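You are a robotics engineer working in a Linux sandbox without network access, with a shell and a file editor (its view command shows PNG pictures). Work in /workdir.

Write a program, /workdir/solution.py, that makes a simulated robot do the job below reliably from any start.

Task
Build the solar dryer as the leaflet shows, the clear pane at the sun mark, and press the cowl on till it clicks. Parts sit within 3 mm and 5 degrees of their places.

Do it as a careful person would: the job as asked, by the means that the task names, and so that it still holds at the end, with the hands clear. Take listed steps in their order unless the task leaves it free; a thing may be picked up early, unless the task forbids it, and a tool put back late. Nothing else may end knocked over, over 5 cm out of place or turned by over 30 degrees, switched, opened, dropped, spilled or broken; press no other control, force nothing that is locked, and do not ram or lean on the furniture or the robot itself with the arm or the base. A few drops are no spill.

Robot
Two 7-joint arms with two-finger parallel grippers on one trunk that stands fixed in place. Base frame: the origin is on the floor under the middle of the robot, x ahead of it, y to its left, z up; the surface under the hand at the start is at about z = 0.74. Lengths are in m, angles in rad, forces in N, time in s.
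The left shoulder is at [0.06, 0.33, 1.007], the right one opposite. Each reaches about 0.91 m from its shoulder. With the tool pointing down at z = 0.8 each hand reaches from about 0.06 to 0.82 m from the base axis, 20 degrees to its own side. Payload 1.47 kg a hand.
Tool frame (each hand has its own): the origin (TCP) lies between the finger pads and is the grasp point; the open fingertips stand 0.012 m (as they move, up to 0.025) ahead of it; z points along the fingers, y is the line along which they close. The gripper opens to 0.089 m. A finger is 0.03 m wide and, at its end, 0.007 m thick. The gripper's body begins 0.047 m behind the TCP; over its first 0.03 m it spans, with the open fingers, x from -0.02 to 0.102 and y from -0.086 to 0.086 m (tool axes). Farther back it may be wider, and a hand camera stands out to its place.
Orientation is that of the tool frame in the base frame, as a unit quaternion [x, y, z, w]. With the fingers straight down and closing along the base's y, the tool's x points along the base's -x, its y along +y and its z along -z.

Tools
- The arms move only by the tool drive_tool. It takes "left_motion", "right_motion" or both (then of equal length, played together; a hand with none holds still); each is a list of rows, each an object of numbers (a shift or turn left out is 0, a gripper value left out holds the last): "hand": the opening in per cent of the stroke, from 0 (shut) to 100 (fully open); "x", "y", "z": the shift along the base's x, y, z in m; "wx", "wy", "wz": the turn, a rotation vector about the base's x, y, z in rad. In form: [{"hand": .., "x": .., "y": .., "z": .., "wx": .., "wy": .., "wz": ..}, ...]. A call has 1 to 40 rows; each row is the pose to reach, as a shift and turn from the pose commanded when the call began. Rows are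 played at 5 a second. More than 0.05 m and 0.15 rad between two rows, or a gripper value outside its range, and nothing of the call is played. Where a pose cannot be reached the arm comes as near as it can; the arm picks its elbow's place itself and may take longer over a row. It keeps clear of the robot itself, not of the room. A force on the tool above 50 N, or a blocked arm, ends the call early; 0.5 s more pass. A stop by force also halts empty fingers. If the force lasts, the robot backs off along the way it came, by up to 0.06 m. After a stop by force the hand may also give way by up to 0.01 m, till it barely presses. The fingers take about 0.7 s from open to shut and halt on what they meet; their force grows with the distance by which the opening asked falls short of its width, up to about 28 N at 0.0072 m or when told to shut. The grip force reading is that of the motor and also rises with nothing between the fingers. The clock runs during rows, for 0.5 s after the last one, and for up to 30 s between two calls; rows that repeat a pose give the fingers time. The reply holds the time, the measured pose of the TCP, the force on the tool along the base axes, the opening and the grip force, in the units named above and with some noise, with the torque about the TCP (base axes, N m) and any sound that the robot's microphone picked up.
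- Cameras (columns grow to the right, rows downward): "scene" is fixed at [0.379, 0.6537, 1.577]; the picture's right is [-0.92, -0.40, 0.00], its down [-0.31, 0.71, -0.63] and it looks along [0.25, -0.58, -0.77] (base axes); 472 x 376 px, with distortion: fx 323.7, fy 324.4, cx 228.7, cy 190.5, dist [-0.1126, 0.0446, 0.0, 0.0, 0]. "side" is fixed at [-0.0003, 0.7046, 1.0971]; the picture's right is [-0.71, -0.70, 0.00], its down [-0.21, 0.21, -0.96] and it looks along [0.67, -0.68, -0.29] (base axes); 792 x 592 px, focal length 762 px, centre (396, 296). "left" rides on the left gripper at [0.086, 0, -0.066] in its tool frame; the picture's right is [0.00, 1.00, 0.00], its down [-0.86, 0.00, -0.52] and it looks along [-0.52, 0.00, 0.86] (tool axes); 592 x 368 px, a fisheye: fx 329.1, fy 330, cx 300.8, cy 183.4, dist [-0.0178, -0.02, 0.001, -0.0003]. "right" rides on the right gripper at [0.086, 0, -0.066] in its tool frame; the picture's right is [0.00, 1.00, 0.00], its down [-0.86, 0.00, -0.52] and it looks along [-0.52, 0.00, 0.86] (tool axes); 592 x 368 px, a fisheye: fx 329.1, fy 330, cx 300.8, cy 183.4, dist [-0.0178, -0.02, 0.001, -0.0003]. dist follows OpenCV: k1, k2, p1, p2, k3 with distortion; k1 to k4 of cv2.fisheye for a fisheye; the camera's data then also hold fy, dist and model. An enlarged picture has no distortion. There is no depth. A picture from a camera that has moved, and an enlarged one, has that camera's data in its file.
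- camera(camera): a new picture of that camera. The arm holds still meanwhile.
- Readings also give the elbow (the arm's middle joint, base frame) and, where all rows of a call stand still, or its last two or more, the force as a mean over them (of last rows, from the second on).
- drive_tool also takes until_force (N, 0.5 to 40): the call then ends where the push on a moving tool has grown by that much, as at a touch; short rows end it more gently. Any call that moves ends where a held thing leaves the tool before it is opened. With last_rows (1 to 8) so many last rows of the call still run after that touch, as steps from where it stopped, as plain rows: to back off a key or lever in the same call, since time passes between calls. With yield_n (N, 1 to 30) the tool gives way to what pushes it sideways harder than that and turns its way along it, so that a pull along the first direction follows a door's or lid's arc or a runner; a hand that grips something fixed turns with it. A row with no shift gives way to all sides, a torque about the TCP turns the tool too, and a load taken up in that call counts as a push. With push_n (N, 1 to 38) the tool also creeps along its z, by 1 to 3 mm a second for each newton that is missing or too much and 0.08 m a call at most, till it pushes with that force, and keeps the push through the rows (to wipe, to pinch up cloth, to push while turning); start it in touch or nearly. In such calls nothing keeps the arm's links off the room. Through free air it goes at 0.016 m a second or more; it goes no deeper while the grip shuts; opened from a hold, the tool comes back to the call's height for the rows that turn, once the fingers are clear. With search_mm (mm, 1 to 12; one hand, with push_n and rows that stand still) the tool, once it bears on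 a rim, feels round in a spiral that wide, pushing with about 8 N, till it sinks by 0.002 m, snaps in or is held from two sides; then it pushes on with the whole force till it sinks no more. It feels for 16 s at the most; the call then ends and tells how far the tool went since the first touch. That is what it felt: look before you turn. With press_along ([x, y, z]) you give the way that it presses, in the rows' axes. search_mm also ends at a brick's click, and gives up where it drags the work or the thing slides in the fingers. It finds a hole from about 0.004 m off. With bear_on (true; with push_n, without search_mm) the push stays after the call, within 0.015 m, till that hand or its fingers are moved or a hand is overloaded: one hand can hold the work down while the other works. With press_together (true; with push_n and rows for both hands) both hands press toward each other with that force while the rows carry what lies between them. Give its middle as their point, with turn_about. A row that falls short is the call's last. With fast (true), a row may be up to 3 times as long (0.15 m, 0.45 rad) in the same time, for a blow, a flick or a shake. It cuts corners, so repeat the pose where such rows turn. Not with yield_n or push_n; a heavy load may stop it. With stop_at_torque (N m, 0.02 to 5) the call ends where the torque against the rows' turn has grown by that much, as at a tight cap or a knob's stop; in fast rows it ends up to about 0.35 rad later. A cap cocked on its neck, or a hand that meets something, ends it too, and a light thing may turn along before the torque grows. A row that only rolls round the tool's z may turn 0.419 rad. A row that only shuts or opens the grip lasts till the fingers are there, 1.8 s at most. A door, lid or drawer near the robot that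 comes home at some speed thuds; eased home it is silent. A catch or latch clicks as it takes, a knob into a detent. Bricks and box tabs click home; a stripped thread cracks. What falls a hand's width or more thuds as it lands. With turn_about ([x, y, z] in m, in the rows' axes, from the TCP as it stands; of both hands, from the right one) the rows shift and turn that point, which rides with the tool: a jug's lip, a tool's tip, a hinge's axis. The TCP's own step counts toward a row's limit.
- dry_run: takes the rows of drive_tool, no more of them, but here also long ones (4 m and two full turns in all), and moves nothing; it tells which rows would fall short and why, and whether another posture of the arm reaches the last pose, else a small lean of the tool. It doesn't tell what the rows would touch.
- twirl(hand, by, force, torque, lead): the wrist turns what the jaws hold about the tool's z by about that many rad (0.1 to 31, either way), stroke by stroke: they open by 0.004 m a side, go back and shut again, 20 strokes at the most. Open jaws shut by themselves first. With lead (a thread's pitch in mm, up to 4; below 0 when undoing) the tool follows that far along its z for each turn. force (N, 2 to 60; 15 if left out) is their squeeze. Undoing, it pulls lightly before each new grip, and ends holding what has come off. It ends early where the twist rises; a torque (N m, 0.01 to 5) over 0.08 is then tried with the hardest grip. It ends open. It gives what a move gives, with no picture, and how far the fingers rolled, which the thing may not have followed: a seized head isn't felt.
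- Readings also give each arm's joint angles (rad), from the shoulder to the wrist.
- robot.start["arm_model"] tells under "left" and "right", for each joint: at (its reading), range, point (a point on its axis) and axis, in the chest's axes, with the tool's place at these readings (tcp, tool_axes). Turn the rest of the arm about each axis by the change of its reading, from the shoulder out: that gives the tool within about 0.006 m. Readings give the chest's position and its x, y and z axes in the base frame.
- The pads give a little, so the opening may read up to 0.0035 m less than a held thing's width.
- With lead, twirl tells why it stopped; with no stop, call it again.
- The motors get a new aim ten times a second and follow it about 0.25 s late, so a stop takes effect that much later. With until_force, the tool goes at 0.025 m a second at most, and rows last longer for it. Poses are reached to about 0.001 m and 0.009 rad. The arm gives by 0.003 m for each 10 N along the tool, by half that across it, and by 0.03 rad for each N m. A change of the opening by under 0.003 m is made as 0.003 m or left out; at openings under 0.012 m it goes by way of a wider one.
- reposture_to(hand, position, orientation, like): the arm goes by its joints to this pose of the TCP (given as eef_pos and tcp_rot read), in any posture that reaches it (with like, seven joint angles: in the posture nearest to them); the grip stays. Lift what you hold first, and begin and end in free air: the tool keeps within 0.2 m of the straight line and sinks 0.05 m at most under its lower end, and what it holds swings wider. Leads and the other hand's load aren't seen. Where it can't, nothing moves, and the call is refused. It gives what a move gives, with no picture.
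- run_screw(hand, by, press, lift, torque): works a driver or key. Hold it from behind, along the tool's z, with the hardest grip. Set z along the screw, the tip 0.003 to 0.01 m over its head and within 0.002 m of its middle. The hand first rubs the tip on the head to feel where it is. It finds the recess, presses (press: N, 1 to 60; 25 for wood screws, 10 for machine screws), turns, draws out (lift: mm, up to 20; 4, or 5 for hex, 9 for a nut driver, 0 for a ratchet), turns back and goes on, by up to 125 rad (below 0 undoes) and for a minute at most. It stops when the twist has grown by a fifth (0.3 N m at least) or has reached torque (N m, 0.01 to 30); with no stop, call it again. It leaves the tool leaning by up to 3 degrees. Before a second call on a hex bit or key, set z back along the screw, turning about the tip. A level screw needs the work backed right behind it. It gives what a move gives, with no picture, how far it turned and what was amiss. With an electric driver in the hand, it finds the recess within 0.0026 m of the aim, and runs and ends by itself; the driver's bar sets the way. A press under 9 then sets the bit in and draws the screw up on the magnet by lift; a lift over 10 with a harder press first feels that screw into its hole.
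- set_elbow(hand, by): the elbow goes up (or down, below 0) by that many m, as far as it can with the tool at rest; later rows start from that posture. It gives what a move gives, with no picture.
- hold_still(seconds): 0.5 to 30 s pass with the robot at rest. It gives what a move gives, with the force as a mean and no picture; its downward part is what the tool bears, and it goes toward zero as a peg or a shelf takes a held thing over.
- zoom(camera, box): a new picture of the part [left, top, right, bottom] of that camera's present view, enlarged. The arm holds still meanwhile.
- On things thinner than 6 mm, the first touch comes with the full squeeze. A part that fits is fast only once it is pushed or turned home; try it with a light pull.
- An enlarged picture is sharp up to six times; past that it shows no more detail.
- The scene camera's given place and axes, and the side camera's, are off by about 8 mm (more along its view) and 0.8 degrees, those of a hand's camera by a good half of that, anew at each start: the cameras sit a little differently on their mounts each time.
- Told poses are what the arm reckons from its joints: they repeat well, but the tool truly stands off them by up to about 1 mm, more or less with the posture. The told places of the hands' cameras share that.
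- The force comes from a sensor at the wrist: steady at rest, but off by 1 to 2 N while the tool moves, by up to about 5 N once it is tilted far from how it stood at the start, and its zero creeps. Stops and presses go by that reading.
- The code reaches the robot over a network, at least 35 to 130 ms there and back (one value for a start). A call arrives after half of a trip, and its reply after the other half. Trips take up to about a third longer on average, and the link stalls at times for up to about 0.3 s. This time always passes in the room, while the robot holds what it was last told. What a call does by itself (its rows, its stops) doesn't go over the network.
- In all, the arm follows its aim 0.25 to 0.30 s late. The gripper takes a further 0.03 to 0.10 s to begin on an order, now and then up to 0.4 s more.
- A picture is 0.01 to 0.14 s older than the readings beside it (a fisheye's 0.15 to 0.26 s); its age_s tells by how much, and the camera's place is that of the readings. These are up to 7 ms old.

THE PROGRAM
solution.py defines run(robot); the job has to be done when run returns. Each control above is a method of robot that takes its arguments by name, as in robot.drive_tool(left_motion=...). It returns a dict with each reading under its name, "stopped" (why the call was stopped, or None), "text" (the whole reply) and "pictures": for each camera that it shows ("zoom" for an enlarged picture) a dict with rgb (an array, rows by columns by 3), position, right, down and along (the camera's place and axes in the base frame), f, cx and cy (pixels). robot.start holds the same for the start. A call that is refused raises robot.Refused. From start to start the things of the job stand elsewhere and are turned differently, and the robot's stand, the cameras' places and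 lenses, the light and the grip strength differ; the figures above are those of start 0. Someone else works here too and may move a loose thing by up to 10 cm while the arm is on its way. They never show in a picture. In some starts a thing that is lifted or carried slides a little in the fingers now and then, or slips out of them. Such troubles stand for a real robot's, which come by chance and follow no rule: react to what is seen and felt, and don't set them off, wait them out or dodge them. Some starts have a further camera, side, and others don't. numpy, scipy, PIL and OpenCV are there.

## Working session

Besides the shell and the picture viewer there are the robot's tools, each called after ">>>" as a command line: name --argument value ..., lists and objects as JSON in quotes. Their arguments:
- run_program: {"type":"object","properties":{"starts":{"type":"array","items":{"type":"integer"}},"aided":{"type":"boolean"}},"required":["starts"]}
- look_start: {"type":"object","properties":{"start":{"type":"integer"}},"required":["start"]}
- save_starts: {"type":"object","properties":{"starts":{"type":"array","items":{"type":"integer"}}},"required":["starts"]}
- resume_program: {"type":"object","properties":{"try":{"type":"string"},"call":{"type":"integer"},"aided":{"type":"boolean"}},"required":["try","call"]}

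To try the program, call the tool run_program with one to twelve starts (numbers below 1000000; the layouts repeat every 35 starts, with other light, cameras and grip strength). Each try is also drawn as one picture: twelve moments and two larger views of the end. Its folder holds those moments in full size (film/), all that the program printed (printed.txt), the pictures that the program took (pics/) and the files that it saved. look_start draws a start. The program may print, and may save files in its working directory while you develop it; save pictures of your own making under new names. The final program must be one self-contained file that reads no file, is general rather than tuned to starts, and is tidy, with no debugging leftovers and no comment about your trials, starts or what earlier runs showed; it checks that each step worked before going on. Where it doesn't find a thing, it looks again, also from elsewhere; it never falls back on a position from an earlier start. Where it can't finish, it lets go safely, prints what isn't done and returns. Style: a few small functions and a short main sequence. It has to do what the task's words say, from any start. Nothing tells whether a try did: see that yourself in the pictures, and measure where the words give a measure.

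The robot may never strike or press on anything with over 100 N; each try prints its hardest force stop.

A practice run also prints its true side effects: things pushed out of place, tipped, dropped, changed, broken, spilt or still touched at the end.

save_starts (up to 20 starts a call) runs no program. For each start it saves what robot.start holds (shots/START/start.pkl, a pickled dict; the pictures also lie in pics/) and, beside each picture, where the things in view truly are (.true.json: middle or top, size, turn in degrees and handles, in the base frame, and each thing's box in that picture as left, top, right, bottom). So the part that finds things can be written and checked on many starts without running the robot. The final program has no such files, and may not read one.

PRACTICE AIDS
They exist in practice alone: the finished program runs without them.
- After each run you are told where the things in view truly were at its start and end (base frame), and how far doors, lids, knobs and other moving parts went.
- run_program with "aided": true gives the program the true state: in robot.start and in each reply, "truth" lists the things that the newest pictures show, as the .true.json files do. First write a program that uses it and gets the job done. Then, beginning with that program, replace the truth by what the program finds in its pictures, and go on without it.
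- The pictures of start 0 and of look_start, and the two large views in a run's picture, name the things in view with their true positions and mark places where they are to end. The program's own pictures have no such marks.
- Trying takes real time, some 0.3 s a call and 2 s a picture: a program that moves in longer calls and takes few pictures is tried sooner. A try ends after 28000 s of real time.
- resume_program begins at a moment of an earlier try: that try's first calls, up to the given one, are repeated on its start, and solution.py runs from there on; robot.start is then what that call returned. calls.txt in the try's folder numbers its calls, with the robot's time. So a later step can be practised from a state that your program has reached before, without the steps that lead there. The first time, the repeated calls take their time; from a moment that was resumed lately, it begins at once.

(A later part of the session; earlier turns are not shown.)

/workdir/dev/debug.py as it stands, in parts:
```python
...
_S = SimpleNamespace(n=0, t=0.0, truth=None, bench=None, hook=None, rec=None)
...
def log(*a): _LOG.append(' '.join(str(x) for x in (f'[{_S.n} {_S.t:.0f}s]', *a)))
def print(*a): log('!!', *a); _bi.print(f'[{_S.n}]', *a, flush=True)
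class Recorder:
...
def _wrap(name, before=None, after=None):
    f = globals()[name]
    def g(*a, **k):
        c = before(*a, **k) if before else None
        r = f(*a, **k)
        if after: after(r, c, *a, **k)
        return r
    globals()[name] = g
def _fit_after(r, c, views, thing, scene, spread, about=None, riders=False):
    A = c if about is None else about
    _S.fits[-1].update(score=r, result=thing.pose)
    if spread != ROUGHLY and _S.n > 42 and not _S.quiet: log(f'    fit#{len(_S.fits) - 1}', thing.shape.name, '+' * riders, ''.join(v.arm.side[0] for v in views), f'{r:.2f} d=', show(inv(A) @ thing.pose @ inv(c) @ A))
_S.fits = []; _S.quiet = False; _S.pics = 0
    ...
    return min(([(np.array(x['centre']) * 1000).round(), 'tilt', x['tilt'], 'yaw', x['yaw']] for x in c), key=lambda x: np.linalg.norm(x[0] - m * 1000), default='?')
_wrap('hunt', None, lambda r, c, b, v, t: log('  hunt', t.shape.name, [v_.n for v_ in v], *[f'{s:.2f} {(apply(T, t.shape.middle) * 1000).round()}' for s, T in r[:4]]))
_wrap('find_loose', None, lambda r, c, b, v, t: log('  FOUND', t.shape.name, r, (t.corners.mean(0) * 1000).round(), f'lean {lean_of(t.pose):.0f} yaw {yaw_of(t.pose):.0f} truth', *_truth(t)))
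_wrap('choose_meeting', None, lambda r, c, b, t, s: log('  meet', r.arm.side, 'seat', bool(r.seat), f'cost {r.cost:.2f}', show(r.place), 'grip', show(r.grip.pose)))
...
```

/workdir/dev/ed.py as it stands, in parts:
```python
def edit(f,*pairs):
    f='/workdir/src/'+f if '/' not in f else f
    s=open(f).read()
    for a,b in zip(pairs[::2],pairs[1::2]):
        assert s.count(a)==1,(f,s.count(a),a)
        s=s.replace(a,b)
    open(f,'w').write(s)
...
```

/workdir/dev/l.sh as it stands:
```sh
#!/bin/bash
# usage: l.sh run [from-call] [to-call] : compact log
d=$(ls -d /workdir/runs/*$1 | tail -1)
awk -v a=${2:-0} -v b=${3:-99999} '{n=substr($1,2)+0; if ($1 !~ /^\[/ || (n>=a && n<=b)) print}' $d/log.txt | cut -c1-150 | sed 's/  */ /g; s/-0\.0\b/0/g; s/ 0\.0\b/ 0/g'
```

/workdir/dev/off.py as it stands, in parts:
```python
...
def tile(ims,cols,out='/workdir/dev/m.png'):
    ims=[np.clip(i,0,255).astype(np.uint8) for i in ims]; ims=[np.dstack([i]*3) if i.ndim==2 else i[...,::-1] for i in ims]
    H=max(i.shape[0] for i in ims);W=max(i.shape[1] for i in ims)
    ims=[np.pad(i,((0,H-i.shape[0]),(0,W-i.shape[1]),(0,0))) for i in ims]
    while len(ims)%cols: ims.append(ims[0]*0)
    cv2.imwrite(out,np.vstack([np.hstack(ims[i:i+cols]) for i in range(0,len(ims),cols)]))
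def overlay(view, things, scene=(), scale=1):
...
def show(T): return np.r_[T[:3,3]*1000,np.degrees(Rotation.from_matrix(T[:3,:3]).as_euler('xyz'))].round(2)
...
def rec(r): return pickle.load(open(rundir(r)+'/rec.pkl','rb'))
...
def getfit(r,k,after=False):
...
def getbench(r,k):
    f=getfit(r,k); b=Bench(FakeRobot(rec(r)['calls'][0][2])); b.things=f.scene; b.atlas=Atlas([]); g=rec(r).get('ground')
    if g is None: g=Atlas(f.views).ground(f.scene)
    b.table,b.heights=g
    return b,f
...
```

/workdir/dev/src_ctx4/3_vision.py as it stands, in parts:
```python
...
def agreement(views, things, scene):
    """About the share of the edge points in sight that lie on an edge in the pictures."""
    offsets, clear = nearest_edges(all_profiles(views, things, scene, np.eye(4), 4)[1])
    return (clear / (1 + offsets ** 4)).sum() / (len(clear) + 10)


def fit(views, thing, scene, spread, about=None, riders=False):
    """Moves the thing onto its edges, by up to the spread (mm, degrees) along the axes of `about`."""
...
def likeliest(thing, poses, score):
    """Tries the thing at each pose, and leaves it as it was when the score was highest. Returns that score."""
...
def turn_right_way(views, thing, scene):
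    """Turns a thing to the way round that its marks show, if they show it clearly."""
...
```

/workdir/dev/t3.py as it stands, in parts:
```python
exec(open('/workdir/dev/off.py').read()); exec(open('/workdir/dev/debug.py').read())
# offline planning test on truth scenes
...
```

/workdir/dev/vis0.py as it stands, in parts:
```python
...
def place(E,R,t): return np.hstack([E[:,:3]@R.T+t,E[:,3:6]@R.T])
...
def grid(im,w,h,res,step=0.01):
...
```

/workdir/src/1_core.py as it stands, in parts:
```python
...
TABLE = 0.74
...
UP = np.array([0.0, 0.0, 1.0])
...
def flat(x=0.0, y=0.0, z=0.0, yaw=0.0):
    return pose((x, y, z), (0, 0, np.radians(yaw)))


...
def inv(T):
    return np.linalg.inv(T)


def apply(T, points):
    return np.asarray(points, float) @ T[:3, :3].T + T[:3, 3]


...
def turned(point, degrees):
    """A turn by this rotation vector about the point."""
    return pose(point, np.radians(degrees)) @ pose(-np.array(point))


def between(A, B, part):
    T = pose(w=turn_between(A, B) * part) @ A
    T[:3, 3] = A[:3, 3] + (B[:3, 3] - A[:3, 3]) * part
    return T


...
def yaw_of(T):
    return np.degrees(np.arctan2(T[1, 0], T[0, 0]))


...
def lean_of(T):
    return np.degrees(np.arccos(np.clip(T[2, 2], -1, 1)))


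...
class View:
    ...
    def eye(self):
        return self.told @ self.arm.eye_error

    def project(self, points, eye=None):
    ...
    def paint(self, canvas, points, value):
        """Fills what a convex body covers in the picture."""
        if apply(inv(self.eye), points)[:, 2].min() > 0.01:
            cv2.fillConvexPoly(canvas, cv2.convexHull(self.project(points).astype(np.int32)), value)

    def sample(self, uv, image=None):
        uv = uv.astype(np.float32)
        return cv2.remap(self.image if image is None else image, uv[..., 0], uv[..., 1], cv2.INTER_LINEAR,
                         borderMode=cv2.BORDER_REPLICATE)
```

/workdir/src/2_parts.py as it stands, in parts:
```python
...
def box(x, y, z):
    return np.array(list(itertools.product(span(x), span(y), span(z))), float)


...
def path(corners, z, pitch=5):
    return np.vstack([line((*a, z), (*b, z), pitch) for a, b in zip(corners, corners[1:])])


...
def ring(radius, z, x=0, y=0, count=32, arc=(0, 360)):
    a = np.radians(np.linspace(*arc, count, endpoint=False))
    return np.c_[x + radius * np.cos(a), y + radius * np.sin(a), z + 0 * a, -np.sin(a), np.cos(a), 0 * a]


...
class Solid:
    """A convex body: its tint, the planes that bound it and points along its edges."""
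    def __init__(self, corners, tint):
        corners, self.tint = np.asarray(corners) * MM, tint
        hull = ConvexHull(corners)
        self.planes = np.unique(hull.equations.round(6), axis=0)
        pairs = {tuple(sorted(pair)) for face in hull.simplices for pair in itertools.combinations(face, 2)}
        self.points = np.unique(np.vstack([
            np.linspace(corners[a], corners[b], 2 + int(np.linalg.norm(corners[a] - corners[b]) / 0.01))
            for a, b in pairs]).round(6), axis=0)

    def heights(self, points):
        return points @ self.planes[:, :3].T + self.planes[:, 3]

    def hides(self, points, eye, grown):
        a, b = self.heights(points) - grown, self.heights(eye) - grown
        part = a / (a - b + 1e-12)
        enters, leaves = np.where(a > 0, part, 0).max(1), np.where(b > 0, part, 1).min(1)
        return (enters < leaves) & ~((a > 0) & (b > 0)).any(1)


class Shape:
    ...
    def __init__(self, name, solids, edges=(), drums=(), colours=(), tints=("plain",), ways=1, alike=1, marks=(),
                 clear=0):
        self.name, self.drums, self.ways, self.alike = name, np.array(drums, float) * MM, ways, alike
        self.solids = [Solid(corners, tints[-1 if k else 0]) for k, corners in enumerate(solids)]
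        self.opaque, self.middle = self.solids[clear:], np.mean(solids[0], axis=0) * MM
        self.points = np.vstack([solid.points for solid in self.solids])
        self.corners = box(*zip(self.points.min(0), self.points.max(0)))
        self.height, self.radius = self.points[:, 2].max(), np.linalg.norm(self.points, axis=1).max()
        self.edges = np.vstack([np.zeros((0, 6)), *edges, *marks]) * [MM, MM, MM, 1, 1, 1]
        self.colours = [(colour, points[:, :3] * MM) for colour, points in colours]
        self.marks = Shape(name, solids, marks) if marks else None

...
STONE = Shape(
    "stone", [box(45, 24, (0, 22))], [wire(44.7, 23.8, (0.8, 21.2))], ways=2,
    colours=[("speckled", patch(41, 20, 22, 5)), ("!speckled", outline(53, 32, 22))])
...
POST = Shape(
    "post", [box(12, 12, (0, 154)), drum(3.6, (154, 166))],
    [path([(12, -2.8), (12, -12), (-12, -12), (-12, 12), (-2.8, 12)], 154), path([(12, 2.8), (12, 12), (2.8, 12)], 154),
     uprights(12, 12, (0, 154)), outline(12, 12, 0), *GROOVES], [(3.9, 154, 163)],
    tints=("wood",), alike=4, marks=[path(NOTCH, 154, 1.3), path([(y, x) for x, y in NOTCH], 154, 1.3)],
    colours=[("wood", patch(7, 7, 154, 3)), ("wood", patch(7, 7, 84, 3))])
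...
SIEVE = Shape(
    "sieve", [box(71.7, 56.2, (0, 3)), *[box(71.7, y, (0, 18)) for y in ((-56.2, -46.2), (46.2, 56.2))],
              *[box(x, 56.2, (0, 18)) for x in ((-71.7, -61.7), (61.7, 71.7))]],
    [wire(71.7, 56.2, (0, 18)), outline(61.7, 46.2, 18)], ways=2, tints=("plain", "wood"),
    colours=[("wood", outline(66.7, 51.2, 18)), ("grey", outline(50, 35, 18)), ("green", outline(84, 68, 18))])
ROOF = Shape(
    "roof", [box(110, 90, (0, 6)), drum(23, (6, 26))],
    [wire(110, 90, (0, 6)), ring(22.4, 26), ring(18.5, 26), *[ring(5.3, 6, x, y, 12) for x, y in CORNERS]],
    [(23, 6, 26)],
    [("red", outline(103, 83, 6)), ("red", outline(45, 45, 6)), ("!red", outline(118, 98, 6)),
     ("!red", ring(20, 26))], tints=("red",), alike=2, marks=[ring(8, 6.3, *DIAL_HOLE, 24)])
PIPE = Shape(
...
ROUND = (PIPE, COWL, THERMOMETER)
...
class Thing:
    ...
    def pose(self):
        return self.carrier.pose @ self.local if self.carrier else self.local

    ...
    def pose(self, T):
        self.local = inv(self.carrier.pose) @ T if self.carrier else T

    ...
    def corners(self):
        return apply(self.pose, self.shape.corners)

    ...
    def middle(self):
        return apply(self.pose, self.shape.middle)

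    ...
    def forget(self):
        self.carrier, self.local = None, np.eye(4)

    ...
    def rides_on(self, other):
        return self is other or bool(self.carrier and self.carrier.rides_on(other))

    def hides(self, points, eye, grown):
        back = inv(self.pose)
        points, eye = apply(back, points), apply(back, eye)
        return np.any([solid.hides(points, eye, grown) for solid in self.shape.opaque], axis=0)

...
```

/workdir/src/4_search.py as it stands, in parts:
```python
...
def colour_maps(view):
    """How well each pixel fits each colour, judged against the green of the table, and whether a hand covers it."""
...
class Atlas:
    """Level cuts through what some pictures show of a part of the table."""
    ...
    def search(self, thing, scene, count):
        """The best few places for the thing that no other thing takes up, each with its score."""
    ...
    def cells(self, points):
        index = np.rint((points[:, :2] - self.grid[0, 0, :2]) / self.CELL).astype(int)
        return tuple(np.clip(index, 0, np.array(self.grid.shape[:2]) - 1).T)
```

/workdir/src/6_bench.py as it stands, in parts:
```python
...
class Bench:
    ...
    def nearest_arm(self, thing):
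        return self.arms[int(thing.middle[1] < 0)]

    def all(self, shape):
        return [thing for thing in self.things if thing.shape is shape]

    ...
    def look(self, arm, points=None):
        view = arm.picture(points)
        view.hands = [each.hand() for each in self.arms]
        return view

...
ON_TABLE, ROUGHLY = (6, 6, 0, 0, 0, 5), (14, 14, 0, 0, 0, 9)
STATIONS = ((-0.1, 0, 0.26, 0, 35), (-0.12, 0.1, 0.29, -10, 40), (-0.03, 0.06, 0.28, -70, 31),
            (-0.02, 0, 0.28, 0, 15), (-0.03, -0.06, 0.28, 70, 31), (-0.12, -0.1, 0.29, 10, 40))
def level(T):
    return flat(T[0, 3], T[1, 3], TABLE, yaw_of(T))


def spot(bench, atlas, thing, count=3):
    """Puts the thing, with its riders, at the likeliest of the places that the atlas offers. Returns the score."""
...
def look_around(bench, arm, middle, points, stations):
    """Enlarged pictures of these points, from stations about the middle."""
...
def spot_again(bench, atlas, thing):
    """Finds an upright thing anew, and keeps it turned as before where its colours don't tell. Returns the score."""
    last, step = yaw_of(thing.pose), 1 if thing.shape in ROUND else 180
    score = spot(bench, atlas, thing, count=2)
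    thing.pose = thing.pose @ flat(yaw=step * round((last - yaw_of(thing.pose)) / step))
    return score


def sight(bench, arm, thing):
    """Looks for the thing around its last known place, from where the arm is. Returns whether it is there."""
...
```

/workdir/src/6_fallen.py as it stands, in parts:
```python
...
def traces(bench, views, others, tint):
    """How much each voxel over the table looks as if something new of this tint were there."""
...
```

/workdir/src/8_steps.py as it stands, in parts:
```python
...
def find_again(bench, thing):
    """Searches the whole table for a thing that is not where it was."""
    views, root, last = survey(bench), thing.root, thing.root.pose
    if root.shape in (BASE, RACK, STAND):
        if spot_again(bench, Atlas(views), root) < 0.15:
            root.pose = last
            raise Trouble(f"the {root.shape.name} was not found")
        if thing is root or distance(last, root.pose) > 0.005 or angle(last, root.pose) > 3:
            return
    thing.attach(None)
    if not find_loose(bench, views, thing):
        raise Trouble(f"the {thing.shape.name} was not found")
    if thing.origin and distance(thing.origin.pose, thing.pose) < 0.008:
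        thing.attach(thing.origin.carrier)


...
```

View /workdir/dev/m.png

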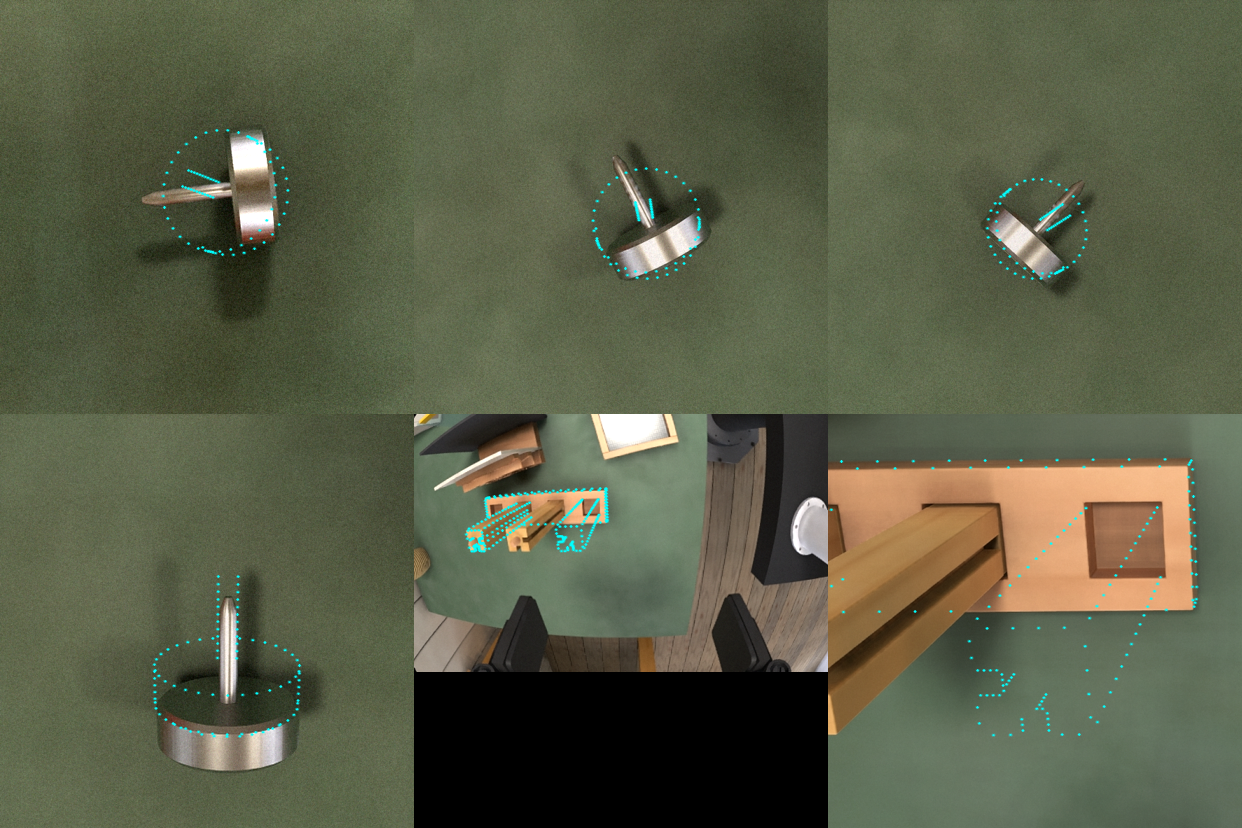

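```bash
cd /workdir; python - <<'E'
exec(open('/workdir/dev/off.py').read())
r='020_start2'
f=getfit(r,110); print(f.n,f.thing.shape.name)
for k in (110,111): g=getfit(r,k); print(k,g.score,show(g.thing.pose),show(g.result))
at=Atlas(f.views,*[(c-.13,c+.13) for c in (0.585,0.3)])
for s,T in at.search(f.thing,f.scene,5):
    f.thing.pose=T; e=fit(f.views,f.thing,f.scene,ROUGHLY,riders=True); print(round(s,2),round(e,2),show(T),show(f.thing.pose))
m=at.maps[0]
tile([overlay(f.views[0],[],()),m['wood']*255,m['green']*255],3)
E
```

```text
152 stand
110 0.5106839858310545 [ 574.96  298.25  740.      0.      0.   -176.  ] [585.75 299.93 740.     0.    -0.   179.86]
111 0.5734797281279856 [542.96 302.25 740.     0.     0.   180.  ] [530.78 300.04 740.     0.     0.   179.91]
0.94 0.51 [ 575.  302.  740.    0.    0. -176.] [585.74 299.94 740.     0.    -0.   179.88]
0.91 0.61 [627. 306. 740.   0.   0.   4.] [640.7  299.81 740.    -0.     0.    -0.17]
0.91 0.57 [ 543.  302.  740.    0.    0. -176.] [530.78 300.04 740.     0.     0.   179.91]
0.8 0.61 [655. 294. 740.   0.   0.  -4.] [640.72 299.79 740.    -0.    -0.    -0.2 ]
0.78 0.53 [ 475.  298.  740.    0.    0. -176.] [475.79 300.09 740.     0.     0.   179.95]
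```

View /workdir/dev/m.png

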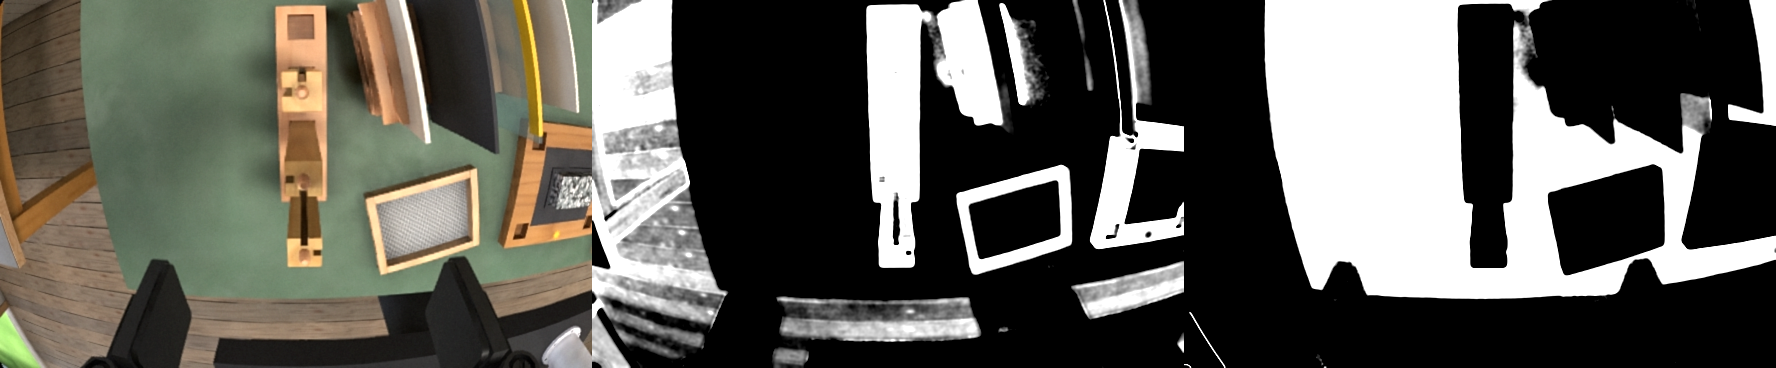

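```bash
cd /workdir; cp -r src dev/src_ctx5; python - <<'E'
import sys; sys.path.insert(0,'dev'); from ed import *
between('6_bench.py','def spot(bench','def survey','''def spot(bench, atlas, thing):
    """Puts the thing, with its riders, at the likeliest of the places that the atlas offers. Returns the score.

    It stays turned as before where its colours don't tell."""
    last, step, found = yaw_of(thing.pose), 360 if thing.lost else 1 if thing.shape in ROUND else 180, []
    for colour_score, T in atlas.search(thing, bench.things, 3):
        thing.pose = T @ flat(yaw=step * round((last - yaw_of(T)) / step))
        found.append((colour_score * fit(atlas.views, thing, bench.things, ROUGHLY, riders=True), thing.pose))
    score, thing.pose = max(found, key=lambda each: each[0])
    return score


def spot_nearby(bench, views, thing):
    return spot(bench, Atlas(views, *[(c - 0.14, c + 0.14) for c in thing.pose[:2, 3]]), thing)


''')
between('6_bench.py','def spot_again',None,'''def sight(bench, arm, thing):
    """Looks for the thing at and around its last known place, from where the arm is. Returns whether it is there."""
    root = thing.root
    if inspect(bench, arm, thing, 0.45 if root.stands else 0.3):
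        return True
    if not root.stands:
        return False
    last = root.pose
    spot_nearby(bench, [bench.look(arm)], root)
    there = inspect(bench, arm, thing, 0.28)
    root.pose = root.pose if there else last
    return there


def inspect(bench, arm, thing, enough):
    """Measures the thing's pose in an enlarged picture, if it is there. Returns whether it is."""
    root, before = thing.root, {each: each.local for each in bench.things}
    views = [bench.look(arm, np.vstack([thing.corners + d for d in ([0.008, 0.008, 0], [-0.008, -0.008, 0])]))]
    score = fit(views, root, bench.things, ON_TABLE, flat(*root.middle, yaw_of(root.pose)), riders=True)
    for rider in bench.all(POST) if thing.shape is POST else [thing]:
        if rider.rides_on(root):
            turn_right_way(views, rider, bench.things)
    if thing is not root:
        score = fit(views, thing, bench.things, (3, 2, 0.5, 1.5, 0.5, 1.5))
    elif thing.shape.marks:
        score = fit(views, thing, bench.things, (2, 2, 0, 0, 0, 4), flat(*root.middle), riders=True)
    if score < enough:
        for each, local in before.items():
            each.local = local
    return score >= enough
''')
open('src/6_fallen.py','w').write('''

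# ---------------------------------------------------------------- finding a part that may lie in any way

def unexplained(bench, view, others, tints):
    """How well each pixel fits the tints, and less so where something known shows them. Also which pixels count."""
    maps, total, table = colour_maps(view), 0, bench.atlas.grid[bench.table]
    table, tall = table[apply(inv(view.eye), table)[:, 2] > 0.05], bench.heights > 0.07
    uv = view.project(np.linspace(0, 1, 40)[:, None, None] * bench.heights[tall, None] * UP + bench.atlas.grid[tall])
    for tint in tints:
        expected = np.ones(view.image.shape[:2], np.float32)
        view.paint(expected, table, 0)
        for other in sorted(others, key=lambda other: other.middle[2]):
            for solid in other.shape.opaque:
                view.paint(expected, apply(other.pose, solid.points), float(solid.tint == tint))
        expected[tuple(uv[view.inside(uv, 0)].astype(int).T[::-1])] = 1
        total += maps[tint] * (1 - 0.65 * cv2.dilate(expected, np.ones((5, 5))))
    return np.minimum(total, 1), maps["seen"]


class Traces:
    """How much each voxel over a part of the table looks as if a thing that is sought were there."""

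    def __init__(self, bench, views, thing, x=(0.26, 1.02), y=(-0.76, 0.68), voxel=0.008):
        self.shape, self.voxel, self.random = thing.shape, voxel, np.random.default_rng(0)
        axes = [np.arange(*ends, voxel, np.float32) for ends in (x, y, (TABLE, TABLE + 0.25))]
        self.space = np.stack(np.meshgrid(*axes, indexing="ij"), -1)
        others, columns = [other for other in bench.things if other is not thing], np.vstack(self.space)
        logs, seen = -0.4, 0.2
        for view in views:
            uv, images = view.project(columns), unexplained(bench, view, others, thing.shape.tints)
            fits, counts = (view.sample(uv, image) for image in images)
            logs, seen = logs + counts * np.log(fits + 0.1), seen + counts
        volume = np.exp(logs / seen) * bench.table[bench.atlas.cells(columns[:, 0])][:, None]
        for other in others:
            near = np.linalg.norm(columns[:, 0, :2] - other.pose[:2, 3], axis=1) < other.shape.radius
            points = apply(inv(other.pose), columns[near])
            inside = np.any([solid.heights(points).max(-1) < -0.003 for solid in other.shape.solids], axis=0)
            volume[near] = np.where(inside, -0.3, volume[near])
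        self.volume = volume.reshape(self.space.shape[:3])
        self.body, self.hull = (self.points_in(solids) for solids in (thing.shape.opaque, thing.shape.solids[:1]))

    def points_in(self, solids):
        points = np.vstack([0.92 * solid.points + 0.08 * solid.points.mean(0) for solid in solids])
        return self.random.permutation(points)[:80] - self.shape.middle

    def along(self, points, turns, middles):
        placed = np.einsum("nij,kj->ink", turns.as_matrix(), points) + (middles - self.space[0, 0, 0]).T[..., None]
        return map_coordinates(self.volume, placed / self.voxel, order=1, mode="grid-constant", cval=-0.3)

    def scores(self, turns, middles):
        """High where the thing lies in the traces, low down, and sticks in nothing else."""
        return (self.along(self.body, turns, middles).mean(1) - 2 * (middles[:, 2] - TABLE)
                + 3 * np.minimum(self.along(self.hull[:30], turns, middles), 0).mean(1))

    def score(self, T):
        return max(0, self.along(self.body, Rotation.from_matrix([T[:3, :3]]), apply(T, [self.shape.middle])).mean())

    def hunt(self, apart, count=1500):
        """Lets many copies of the thing settle into the traces. Returns the best poses that lie apart."""
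        random, weights = self.random, np.maximum(self.volume.ravel(), 1e-3) ** 6
        turns = Rotation.from_euler("zxz", random.integers([4, 4, 360], size=(count, 3)) * [90, 90, 1], True)
        middles = (random.choice(self.space.reshape(-1, 3), count, p=weights / weights.sum())
                   - turns.apply(random.choice(self.body, count)))
        scores, found = self.scores(turns, middles), []
        for scale in np.geomspace(1, 0.05, 100):
            new_turns = Rotation.from_rotvec(scale * random.normal(size=(count, 3)) * [0.2, 0.2, 0.4]) * turns
            new_middles = middles + scale * random.normal(size=(count, 3)) * [0.02, 0.02, 0.01]
            new = self.scores(new_turns, new_middles)
            better = new > scores
            turns[better], middles[better], scores[better] = new_turns[better], new_middles[better], new[better]
        ends = middles[:, None] + turns.apply(UP)[:, None] * [[apart.lever], [-apart.lever]] if 0 else None
        for _ in range(5):
            best = scores.argmax()
            found.append(pose(middles[best], turns[best].as_rotvec()) @ pose(-self.shape.middle))
            scores[apart(turns, middles, best)] = -9
        return found
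''')
E
```

```text
(no output)
```

```bash
cd /workdir; cat > src/6_fallen.py <<'E'


# ---------------------------------------------------------------- finding a part that may lie in any way

def unexplained(bench, view, others, tints, points):
    """How well the tints fit where these points are seen, less so where something known shows them.

    Also tells which of the points are in sight."""
    maps, table, tall, uv = colour_maps(view), bench.atlas.grid[bench.table], bench.heights > 0.07, view.project(points)
    known, seen = np.ones((len(tints), *view.image.shape[:2]), np.float32), view.sample(uv, maps["seen"])
    for canvas in known:
        view.paint(canvas, table[apply(inv(view.eye), table)[:, 2] > 0.05], 0)
    for other in sorted(others, key=lambda other: other.middle[2]):
        covered = 0 * known[0]
        for solid in other.shape.opaque:
            for canvas, value in zip([covered, *known], [1, *[float(solid.tint == tint) for tint in tints]]):
                view.paint(canvas, apply(other.pose, solid.points), value)
        in_line = view.sample(uv, covered) > 0.5
        seen[in_line] *= ~other.hides(points[in_line], view.eye[:3, 3], -0.002)
    strange = view.project(np.linspace(0, UP, 40)[:, None] * bench.heights[tall, None] + bench.atlas.grid[tall])
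    known[:, *strange[view.inside(strange, 0)].astype(int).T[::-1]] = 1
    fits = sum(maps[tint] * (1 - 0.65 * cv2.dilate(canvas, np.ones((5, 5)))) for tint, canvas in zip(tints, known))
    return view.sample(uv, np.minimum(fits, 1)), seen


class Traces:
    """How much each voxel over a part of the table looks as if the thing that is sought were there."""

    def __init__(self, bench, views, thing, x=(0.26, 1.02), y=(-0.76, 0.68), voxel=0.008):
        self.shape, self.voxel, self.random = thing.shape, voxel, np.random.default_rng(0)
        axes = [np.arange(*ends, voxel, np.float32) for ends in (x, y, (TABLE, TABLE + 0.25))]
        self.space = np.stack(np.meshgrid(*axes, indexing="ij"), -1)
        others, columns = [other for other in bench.things if other is not thing], np.vstack(self.space)
        logs, count = -0.7, 0.35
        for view in views:
            fits, seen = unexplained(bench, view, others, thing.shape.tints, columns)
            logs, count = logs + seen * np.log(fits + 0.1), count + seen
        volume = np.exp(logs / count) * bench.table[bench.atlas.cells(columns[:, 0])][:, None]
        for other in others:
            near = np.linalg.norm(columns[:, 0, :2] - other.pose[:2, 3], axis=1) < other.shape.radius
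            points = apply(inv(other.pose), columns[near])
            inside = np.any([solid.heights(points).max(-1) < -0.003 for solid in other.shape.solids], axis=0)
            volume[near] = np.where(inside, -0.3, volume[near])
        self.volume = volume.reshape(self.space.shape[:3])
        self.body, self.core = self.points_in(thing.shape.opaque, 80), self.points_in(thing.shape.solids[:1], 30)

    def points_in(self, solids, count):
        points = np.vstack([0.92 * solid.points + 0.08 * solid.points.mean(0) for solid in solids])
        return self.random.permutation(points)[:count] - self.shape.middle

    def at(self, points, turns, middles):
        placed = np.einsum("nij,kj->ink", turns.as_matrix(), points) + (middles - self.space[0, 0, 0]).T[..., None]
        return map_coordinates(self.volume, placed / self.voxel, order=1, mode="grid-constant", cval=-0.3)

    def scores(self, turns, middles):
        """High where the thing lies in the traces, low down, and sticks in nothing else."""
        return (self.at(self.body, turns, middles).mean(1) - 2 * (middles[:, 2] - TABLE)
                + np.minimum(self.at(self.core, turns, middles), 0).mean(1))

    def score(self, T):
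        return max(0, self.at(self.body, Rotation.from_matrix([T[:3, :3]]), apply(T, [self.shape.middle])).mean())

    def hunt(self, apart, lever=0.0, count=1500):
        """Lets many copies of the thing settle into the traces. Returns the best poses that lie apart."""
        random, weights = self.random, np.maximum(self.volume.ravel(), 1e-3) ** 6
        turns = Rotation.from_euler("zxz", random.integers([4, 4, 360], size=(count, 3)) * [90, 90, 1], True)
        middles = (random.choice(self.space.reshape(-1, 3), count, p=weights / weights.sum())
                   - turns.apply(random.choice(self.body, count)))
        scores, found = self.scores(turns, middles), []
        for scale in np.geomspace(1, 0.05, 100):
            new_turns = Rotation.from_rotvec(scale * random.normal(size=(count, 3)) * [0.2, 0.2, 0.4]) * turns
            new_middles = middles + scale * random.normal(size=(count, 3)) * [0.02, 0.02, 0.01]
            new = self.scores(new_turns, new_middles)
            better = new > scores
            turns[better], middles[better], scores[better] = new_turns[better], new_middles[better], new[better]
        marks = np.hstack([middles, lever * turns.apply(UP)])
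        for _ in range(5):
            best = scores.argmax()
            found.append(pose(middles[best], turns[best].as_rotvec()) @ pose(-self.shape.middle))
            scores[np.linalg.norm(marks - marks[best], axis=1) < apart] = -9
        return found


def fit_any_way(views, thing, scene, poses, weight=lambda T: 1):
    """Fits the thing from each of the poses, and then turned over in the ways that look alike. Returns the score."""
    shape = thing.shape

    def score(by):
        along = 20 if shape is POST else by
        fitted = fit(views, thing, scene, (by, by, along, by, by, by), thing.pose @ pose(shape.middle))
        return fitted * weight(thing.pose) * (1 - lean_of(thing.pose) / (900 if shape in (STONE, SIEVE, ROOF) else 9000))

    best = likeliest(thing, poses, lambda: score(6))
    if shape not in ROUND:
        flips = [thing.pose @ turned(shape.middle, (over, 0, 0)) @ flat(yaw=turn)
                 for over in (0, 180) for turn in range(0, 360, 360 // max(2, shape.alike))]
        best = likeliest(thing, flips, lambda: score(3))
    turn_right_way(views, thing, scene)
    return best


def examine(bench, views, thing):
    """Finds in close pictures how the thing lies near its supposed place. Returns the score."""
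    reach = 0.7 * thing.shape.radius + 0.03
    traces = Traces(bench, views, thing, *[(c - reach, c + reach) for c in thing.middle[:2]], reach / 28)
    poses = [thing.pose, *traces.hunt(0.012, 0.03)]
    if thing.shape is POST:
        poses += [T @ flat(yaw=np.degrees(np.arctan2(T[2, 1], T[2, 0]))) for T in poses]
    return fit_any_way(views, thing, bench.things, poses, traces.score)


def find_loose(bench, views, thing):
    """Finds a part wherever and however it lies. Returns whether it was found."""
    traces, found, radius = Traces(bench, views, thing), [], thing.shape.radius
    for T in [*traces.hunt(0.02 + radius / 4), Atlas(views).search(thing, bench.things, 1)[0][1]]:
        thing.pose = T
        edges = fit(views, thing, bench.things, (8,) * 6, pose(thing.middle))
        found.append(((edges + 0.2) * traces.score(thing.pose), thing.pose))
    for _, thing.pose in sorted(found, key=lambda each: -each[0])[:3]:
        points = thing.middle + box(1, 1, 0.2) * (0.6 * radius + 0.02)
        views = list(look_around(bench, bench.nearest_arm(thing), thing.middle, points, STATIONS[2:5]))
        if views and examine(bench, views, thing) > 0.22:
            thing.pose = level(thing.pose) if thing.stands else thing.pose
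            return True
    thing.forget()
    return False
E
python - <<'E'
import sys; sys.path.insert(0,'dev'); from ed import *
edit('2_parts.py','''        self.solids = [Solid(''','''        self.tints, self.solids = tints, [Solid(''')
edit('8_steps.py','spot_again(bench, Atlas(views), root) < 0.15','spot_nearby(bench, views, root) < 0.15')
edit('/workdir/dev/debug.py','''_wrap('hunt', None, lambda r, c, b, v, t: log('  hunt', t.shape.name, [v_.n for v_ in v], *[f'{s:.2f} {(apply(T, t.shape.middle) * 1000).round()}' for s, T in r[:4]]))
''','''_wrap('examine', lambda b, v, t: (len(_S.fits), t.middle), lambda r, c, b, v, t: log(f'  examine#{c[0]}', t.shape.name, f'{r:.2f} from', (c[1] * 1000).round(), 'to', (t.middle * 1000).round(), f'lean {lean_of(t.pose):.0f}'))
''',"if spread != ROUGHLY and _S.n > 42","if spread != ROUGHLY and len(views) < 6 and _S.n > 42")
E
python --version
cat > dev/t11.py <<'E'
# offline finder test: lists all (survey fit, close fit) pairs in runs and reruns both hunts
exec(open('/workdir/dev/off.py').read())
import re
ims=[]
for r in sys.argv[1:]:
    r,_,only=r.partition(':'); F=rec(r)['fits']; seen=set()
    for k,f in enumerate(F):
        name=f['scene'][f['thing']][0]; ids=tuple(v['n'] for v in f['views'])
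        if only and str(k) not in only.split(','): continue
        survey=tuple(f['spread'])==(8,)*6; close=f['spread'][3] in(9,6) and f['scene'][f['thing']][2] is None and len({v['side'] for v in f['views']})==1
        if (ids,name) in seen or not(survey or close): continue
        seen.add((ids,name)); b,g=getbench(r,k); t=g.thing; t0=time.time()
        if survey:
            tr=Traces(b,g.views,t); out=[]
            for T in [*tr.hunt(0.02+t.shape.radius/4),Atlas(g.views).search(t,b.things,1)[0][1]]:
                t.pose=T; e=fit(g.views,t,b.things,(8,)*6,pose(t.middle)); out.append(((e+.2)*tr.score(t.pose),e,tr.score(t.pose),(t.middle*1000).round()))
            print(r,k,name,'survey',*[f'{e:.2f}*{c:.2f} {m}' for s,e,c,m in sorted(out,key=lambda x:-x[0])[:3]],f'{time.time()-t0:.0f}s',flush=True)
        else:
            m=t.middle; s=examine(b,g.views,t)
            print(r,k,name,f'   close {s:.2f} e={agreement(g.views,[t],b.things):.2f}',(m*1000).round(),'->',(t.corners.mean(0)*1000).round(),f'lean {lean_of(t.pose):.0f} yaw {yaw_of(t.pose):.0f}',f'{time.time()-t0:.0f}s',flush=True)
            ims.append(overlay(g.views[len(g.views)//2],[t],b.things,0.5))
if ims: tile(ims,5,'/workdir/dev/m%s.png'%os.environ.get('M',''))
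E
(M=2 python dev/t11.py 020_start6 019_start6:103,108,342,347 019_start2 020_start0 > dev/o1.txt 2>&1 &) ; python dev/t11.py 020_start5 020_start11 020_start1:314,320,359,414,420,461,467 020_start8 2>&1 | head -40; cat dev/o1.txt
```

```text
Python 3.13.15
020_start5 301 roof survey 0.39*0.73 [ 907. -346.  759.] 0.28*0.65 [ 913. -379.  747.] 0.20*0.72 [ 835. -349.  790.] 11s
020_start5 307 roof    close 0.52 e=0.76 [ 889. -375.  759.] -> [ 915. -381.  754.] lean 0 yaw 85 7s
020_start5 368 cowl survey 0.20*0.71 [ 821. -431.  754.] 0.19*0.67 [ 808. -412.  776.] 0.35*0.40 [890. 127. 779.] 10s
020_start5 374 cowl    close 0.13 e=0.26 [ 912. -109.  766.] -> [ 919. -109.  758.] lean 145 yaw -3 5s
020_start5 415 cowl survey 0.31*0.72 [ 819. -433.  758.] 0.25*0.66 [ 801. -425.  778.] 0.32*0.34 [914. 155. 744.] 7s
020_start5 421 cowl    close 0.12 e=0.24 [ 911. -111.  764.] -> [ 918. -109.  761.] lean 3 yaw -0 4s
020_start5 460 cowl    close 0.53 e=0.68 [ 821. -436.  769.] -> [ 822. -433.  757.] lean 154 yaw 127 4s
020_start11 54 thermometer survey 0.36*0.74 [ 538. -425.  750.] 0.25*0.68 [ 539. -419.  776.] 0.27*0.41 [830. 109. 744.] 9s
020_start11 60 thermometer    close 0.38 e=0.52 [ 537. -423.  754.] -> [ 540. -423.  760.] lean 177 yaw 82 6s
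020_start1 314 cowl survey 0.39*0.75 [ 615. -518.  756.] 0.31*0.72 [ 611. -518.  786.] 0.32*0.36 [ 550. -481.  760.] 9s
020_start1 320 cowl    close 0.15 e=0.34 [ 760. -116.  767.] -> [ 768. -104.  764.] lean 91 yaw -3 5s
020_start1 359 cowl    close 0.35 e=0.40 [ 612. -521.  753.] -> [ 614. -524.  760.] lean 164 yaw -40 5s
020_start1 414 thermometer survey 0.28*0.56 [ 545. -489.  755.] 0.23*0.49 [ 544. -477.  774.] 0.27*0.41 [811. 147. 744.] 9s
020_start1 420 thermometer    close 0.10 e=0.17 [ 544. -476.  755.] -> [ 539. -485.  762.] lean 162 yaw -74 5s
020_start1 461 thermometer survey 0.30*0.44 [ 546. -484.  761.] 0.32*0.40 [ 926. -139.  746.] 0.26*0.40 [840.  47. 748.] 9s
020_start1 467 thermometer    close 0.25 e=0.39 [ 545. -479.  776.] -> [ 546. -482.  758.] lean 92 yaw 100 6s
020_start8 68 thermometer survey 0.24*0.35 [905. -45. 742.] 0.13*0.42 [ 498. -297.  750.] 0.13*0.41 [ 509. -350.  752.] 6s
020_start8 74 thermometer    close 0.18 e=0.38 [ 867. -414.  775.] -> [ 883. -427.  758.] lean 95 yaw -2 4s
020_start8 387 thermometer survey 0.31*0.40 [ 873. -308.  750.] 0.33*0.37 [ 858. -209.  757.] 0.28*0.37 [926. -93. 745.] 6s
020_start8 393 thermometer    close 0.17 e=0.35 [ 873. -420.  769.] -> [ 883. -430.  761.] lean 94 yaw 105 6s
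020_start8 434 thermometer survey 0.31*0.39 [ 943. -169.  747.] 0.32*0.37 [ 945. -286.  744.] 0.30*0.37 [941. -96. 748.] 7s
020_start8 440 thermometer    close 0.24 e=0.52 [ 858. -416.  771.] -> [ 881. -419.  758.] lean 107 yaw 88 4s
020_start8 481 thermometer survey 0.64*0.31 [ 864. -311.  745.] 0.28*0.38 [ 945. -173.  752.] 0.27*0.38 [ 950. -272.  744.] 7s
020_start8 487 thermometer    close 0.15 e=0.30 [ 868. -415.  774.] -> [ 883. -423.  757.] lean 93 yaw -83 6s
020_start8 528 thermometer survey 0.33*0.40 [ 872. -308.  750.] 0.32*0.37 [ 855. -209.  758.] 0.18*0.49 [500.  43. 822.] 8s
020_start8 534 thermometer    close 0.12 e=0.25 [ 873. -420.  770.] -> [ 884. -432.  759.] lean 102 yaw -113 5s
020_start8 575 thermometer survey 0.26*0.38 [ 945. -268.  746.] 0.25*0.39 [935. -72. 748.] 0.25*0.34 [ 919. -115.  742.] 6s
020_start8 581 thermometer    close 0.19 e=0.48 [ 866. -417.  772.] -> [ 882. -426.  756.] lean 105 yaw -23 4s
020_start6 54 thermometer survey 0.47*0.82 [ 476. -341.  751.] 0.28*0.72 [ 476. -337.  765.] 0.12*0.42 [492. 133. 746.] 9s
020_start6 60 thermometer    close 0.29 e=0.40 [ 474. -341.  752.] -> [ 472. -339.  759.] lean 159 yaw 149 6s
020_start6 177 thermometer    close 0.02 e=0.10 [715. 272. 845.] -> [740. 265. 779.] lean 179 yaw -100 7s
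020_start6 216 thermometer    close 0.08 e=0.13 [646. 237. 879.] -> [671. 275. 885.] lean 169 yaw -3 8s
020_start6 400 runner wall survey 0.49*0.91 [678.  65. 762.] 0.12*0.84 [648.  59. 808.] 0.12*0.69 [650. 115. 828.] 10s
020_start6 406 runner wall    close 0.12 e=0.39 [ 956. -323.  809.] -> [ 963. -326.  756.] lean 93 yaw 80 4s
020_start6 411 runner wall    close 0.28 e=0.32 [689. 147. 758.] -> [680.  81. 769.] lean 121 yaw 172 7s
020_start6 418 runner wall    close 0.78 e=0.90 [603.  26. 796.] -> [678.  65. 752.] lean 90 yaw -6 7s
020_start6 426 runner wall survey 0.56*0.93 [678.  65. 762.] 0.22*0.84 [653.  54. 816.] 0.23*0.64 [682. 132. 823.] 10s
020_start6 432 runner wall    close 0.11 e=0.31 [ 942. -311.  802.] -> [1013. -331.  754.] lean 85 yaw 90 7s
020_start6 437 runner wall    close 0.24 e=0.29 [685. 147. 762.] -> [679.  77. 760.] lean 66 yaw -6 8s
020_start6 447 runner wall survey 0.52*0.93 [678.  65. 762.] 0.17*0.80 [641.  69. 800.] 0.13*0.59 [646. 129. 827.] 10s
019_start6 103 post survey 0.24*0.59 [ 583. -144.  828.] 0.27*0.39 [592. -80. 776.] 0.32*0.33 [454. -28. 776.] 9s
019_start6 108 post    close 0.25 e=0.75 [ 584. -130.  825.] -> [ 584. -131.  830.] lean 1 yaw 90 8s
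019_start6 342 roof survey 0.39*0.70 [ 712. -304.  744.] 0.24*0.77 [ 715. -258.  747.] 0.21*0.80 [ 671. -301.  744.] 9s
019_start6 347 roof    close 0.15 e=0.38 [ 711. -271.  761.] -> [ 714. -263.  733.] lean 180 yaw -94 6s
019_start2 214 sieve survey 0.72*0.81 [446. 147. 740.] 0.71*0.81 [446. 147. 740.] 0.31*0.67 [451. 132. 780.] 8s
019_start2 219 sieve    close 0.61 e=0.77 [446. 147. 741.] -> [445. 146. 748.] lean 0 yaw -76 6s
020_start0 76 stone survey 0.38*0.79 [456. 397. 750.] 0.36*0.76 [455. 393. 750.] 0.23*0.75 [469. 381. 781.] 5s
020_start0 82 stone    close 0.35 e=0.42 [457. 403. 759.] -> [456. 395. 750.] lean 1 yaw -112 4s
020_start0 149 post survey 0.16*0.64 [659. 406. 853.] 0.22*0.39 [596. 394. 773.] 0.21*0.38 [642. 355. 805.] 9s
020_start0 155 post    close 0.12 e=0.33 [651. 391. 863.] -> [646. 397. 769.] lean 90 yaw -88 8s
```

```bash
cd /workdir; python - <<'E'
import sys; sys.path.insert(0,'dev'); from ed import *
edit('2_parts.py','''        self.planes = np.unique(hull.equations.round(6), axis=0)
''','''        self.planes, self.area = np.unique(hull.equations.round(6), axis=0), hull.area
''','''("!red", ring(20, 26))], tints=("red",),''','''("!red", ring(20, 26))], tints=("red", "plain"),''')
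edit('6_fallen.py','''        points = np.vstack([0.92 * solid.points + 0.08 * solid.points.mean(0) for solid in solids])
        return self.random.permutation(points)[:count] - self.shape.middle
''','''        area = sum(solid.area for solid in solids)
        return np.vstack([0.92 * self.random.choice(solid.points, round(count * solid.area / area))
                          + 0.08 * solid.points.mean(0) for solid in solids]) - self.shape.middle
''')
E
dev/l.sh 020_start0 150 260 | grep -E 'stand|FOUND|plan post|hunt|MOUNT' | cut -c1-120| head -24
python - <<'E'
exec(open('/workdir/dev/off.py').read())
ims=[]
for r,k in (('020_start1',420),('020_start1',359),('020_start6',60)):
    f=getfit(r,k)
    for v in f.views[:2]:
        m=colour_maps(v); ims+=[overlay(v,[],(),.5),cv2.resize(np.dstack([m['wood'],m['green'],m['plain']])*255,None,fx=.5,fy=.5)]
tile(ims,4)
E
```

```text
[154 289s] MOUNT post
[154 289s] plan post left cost 0.26 pick [703. 400. 892.] hd 2 tilt 18 put [ 541. -124. 893.] hd -90
[158 295s] spot stand 0.58 625.6 397.6 740.0 0 0 -177.9 moved 0
[159 295s] fit#107 stand + l 0.72 d= 0.1 0.5 0 0 0 0.1
[159 295s] plan post left cost 1.46 pick [708. 387. 891.] hd 92 tilt 50 put [ 541. -116. 893.] hd -90
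[161 300s] spot stand 0.42 624.9 396.5 740.0 0 0 -177.8 moved 1
[162 300s] fit#111 stand + l 0.57 d= -0.1 -0.2 0 0 0 -0.1
[162 300s] plan post left cost 1.29 pick [708. 386. 891.] hd 92 tilt 50 put [ 541. -116. 893.] hd -90
[165 305s] fit#113 stand + l 0.63 d= 0 0.5 0 0 0 0.1
[192 355s] MOUNT post
[192 355s] plan post left cost 0.16 pick [594. 395. 890.] hd 2 tilt 10 put [537. 41. 892.] hd 0
[195 360s] spot stand 0.56 625.9 397.3 740.0 0 0 2.1 moved 1
[196 360s] fit#128 stand + l 0.62 d= 0.2 0.2 0 0 0 0.2
[196 360s] plan post left cost 0.21 pick [595. 396. 890.] hd 2 tilt 10 put [540. 38. 892.] hd 90
[199 366s] fit#130 stand + l 0.68 d= 0.3 -0.2 0 0 0 0
[225 412s] MOUNT post
[225 412s] plan post left cost 0.26 pick [543. 397. 890.] hd -88 tilt 10 put [406. 40. 892.] hd 0
[225 412s] plan post left cost 0.26 pick [653. 395. 890.] hd 92 tilt 10 put [406. 40. 892.] hd 0
[225 412s] plan post left cost 0.16 pick [650. 398. 890.] hd 2 tilt 10 put [ 407. -130. 892.] hd 0
[228 418s] spot stand 0.56 570.9 395.3 740.0 0 0 2.2 moved 55
[229 418s] fit#145 stand + l 0.27 d= -4.2 -1.4 0 0 0 4.7
[243 438s] spot stand 0.47 625.9 396.9 740.0 0 0 -177.9 moved 1
[243 438s] hunt post [66, 67, 68, 69, 70, 71] 0.66 [653. 393. 860.] 0.63 [656. 407. 834.] 0.62 [658. 424. 814.] 0.60 [64
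[249 454s] FOUND post True [652. 407. 827.] lean 7 yaw 1 truth [653. 398. 829.] tilt 0 yaw 2.0
```

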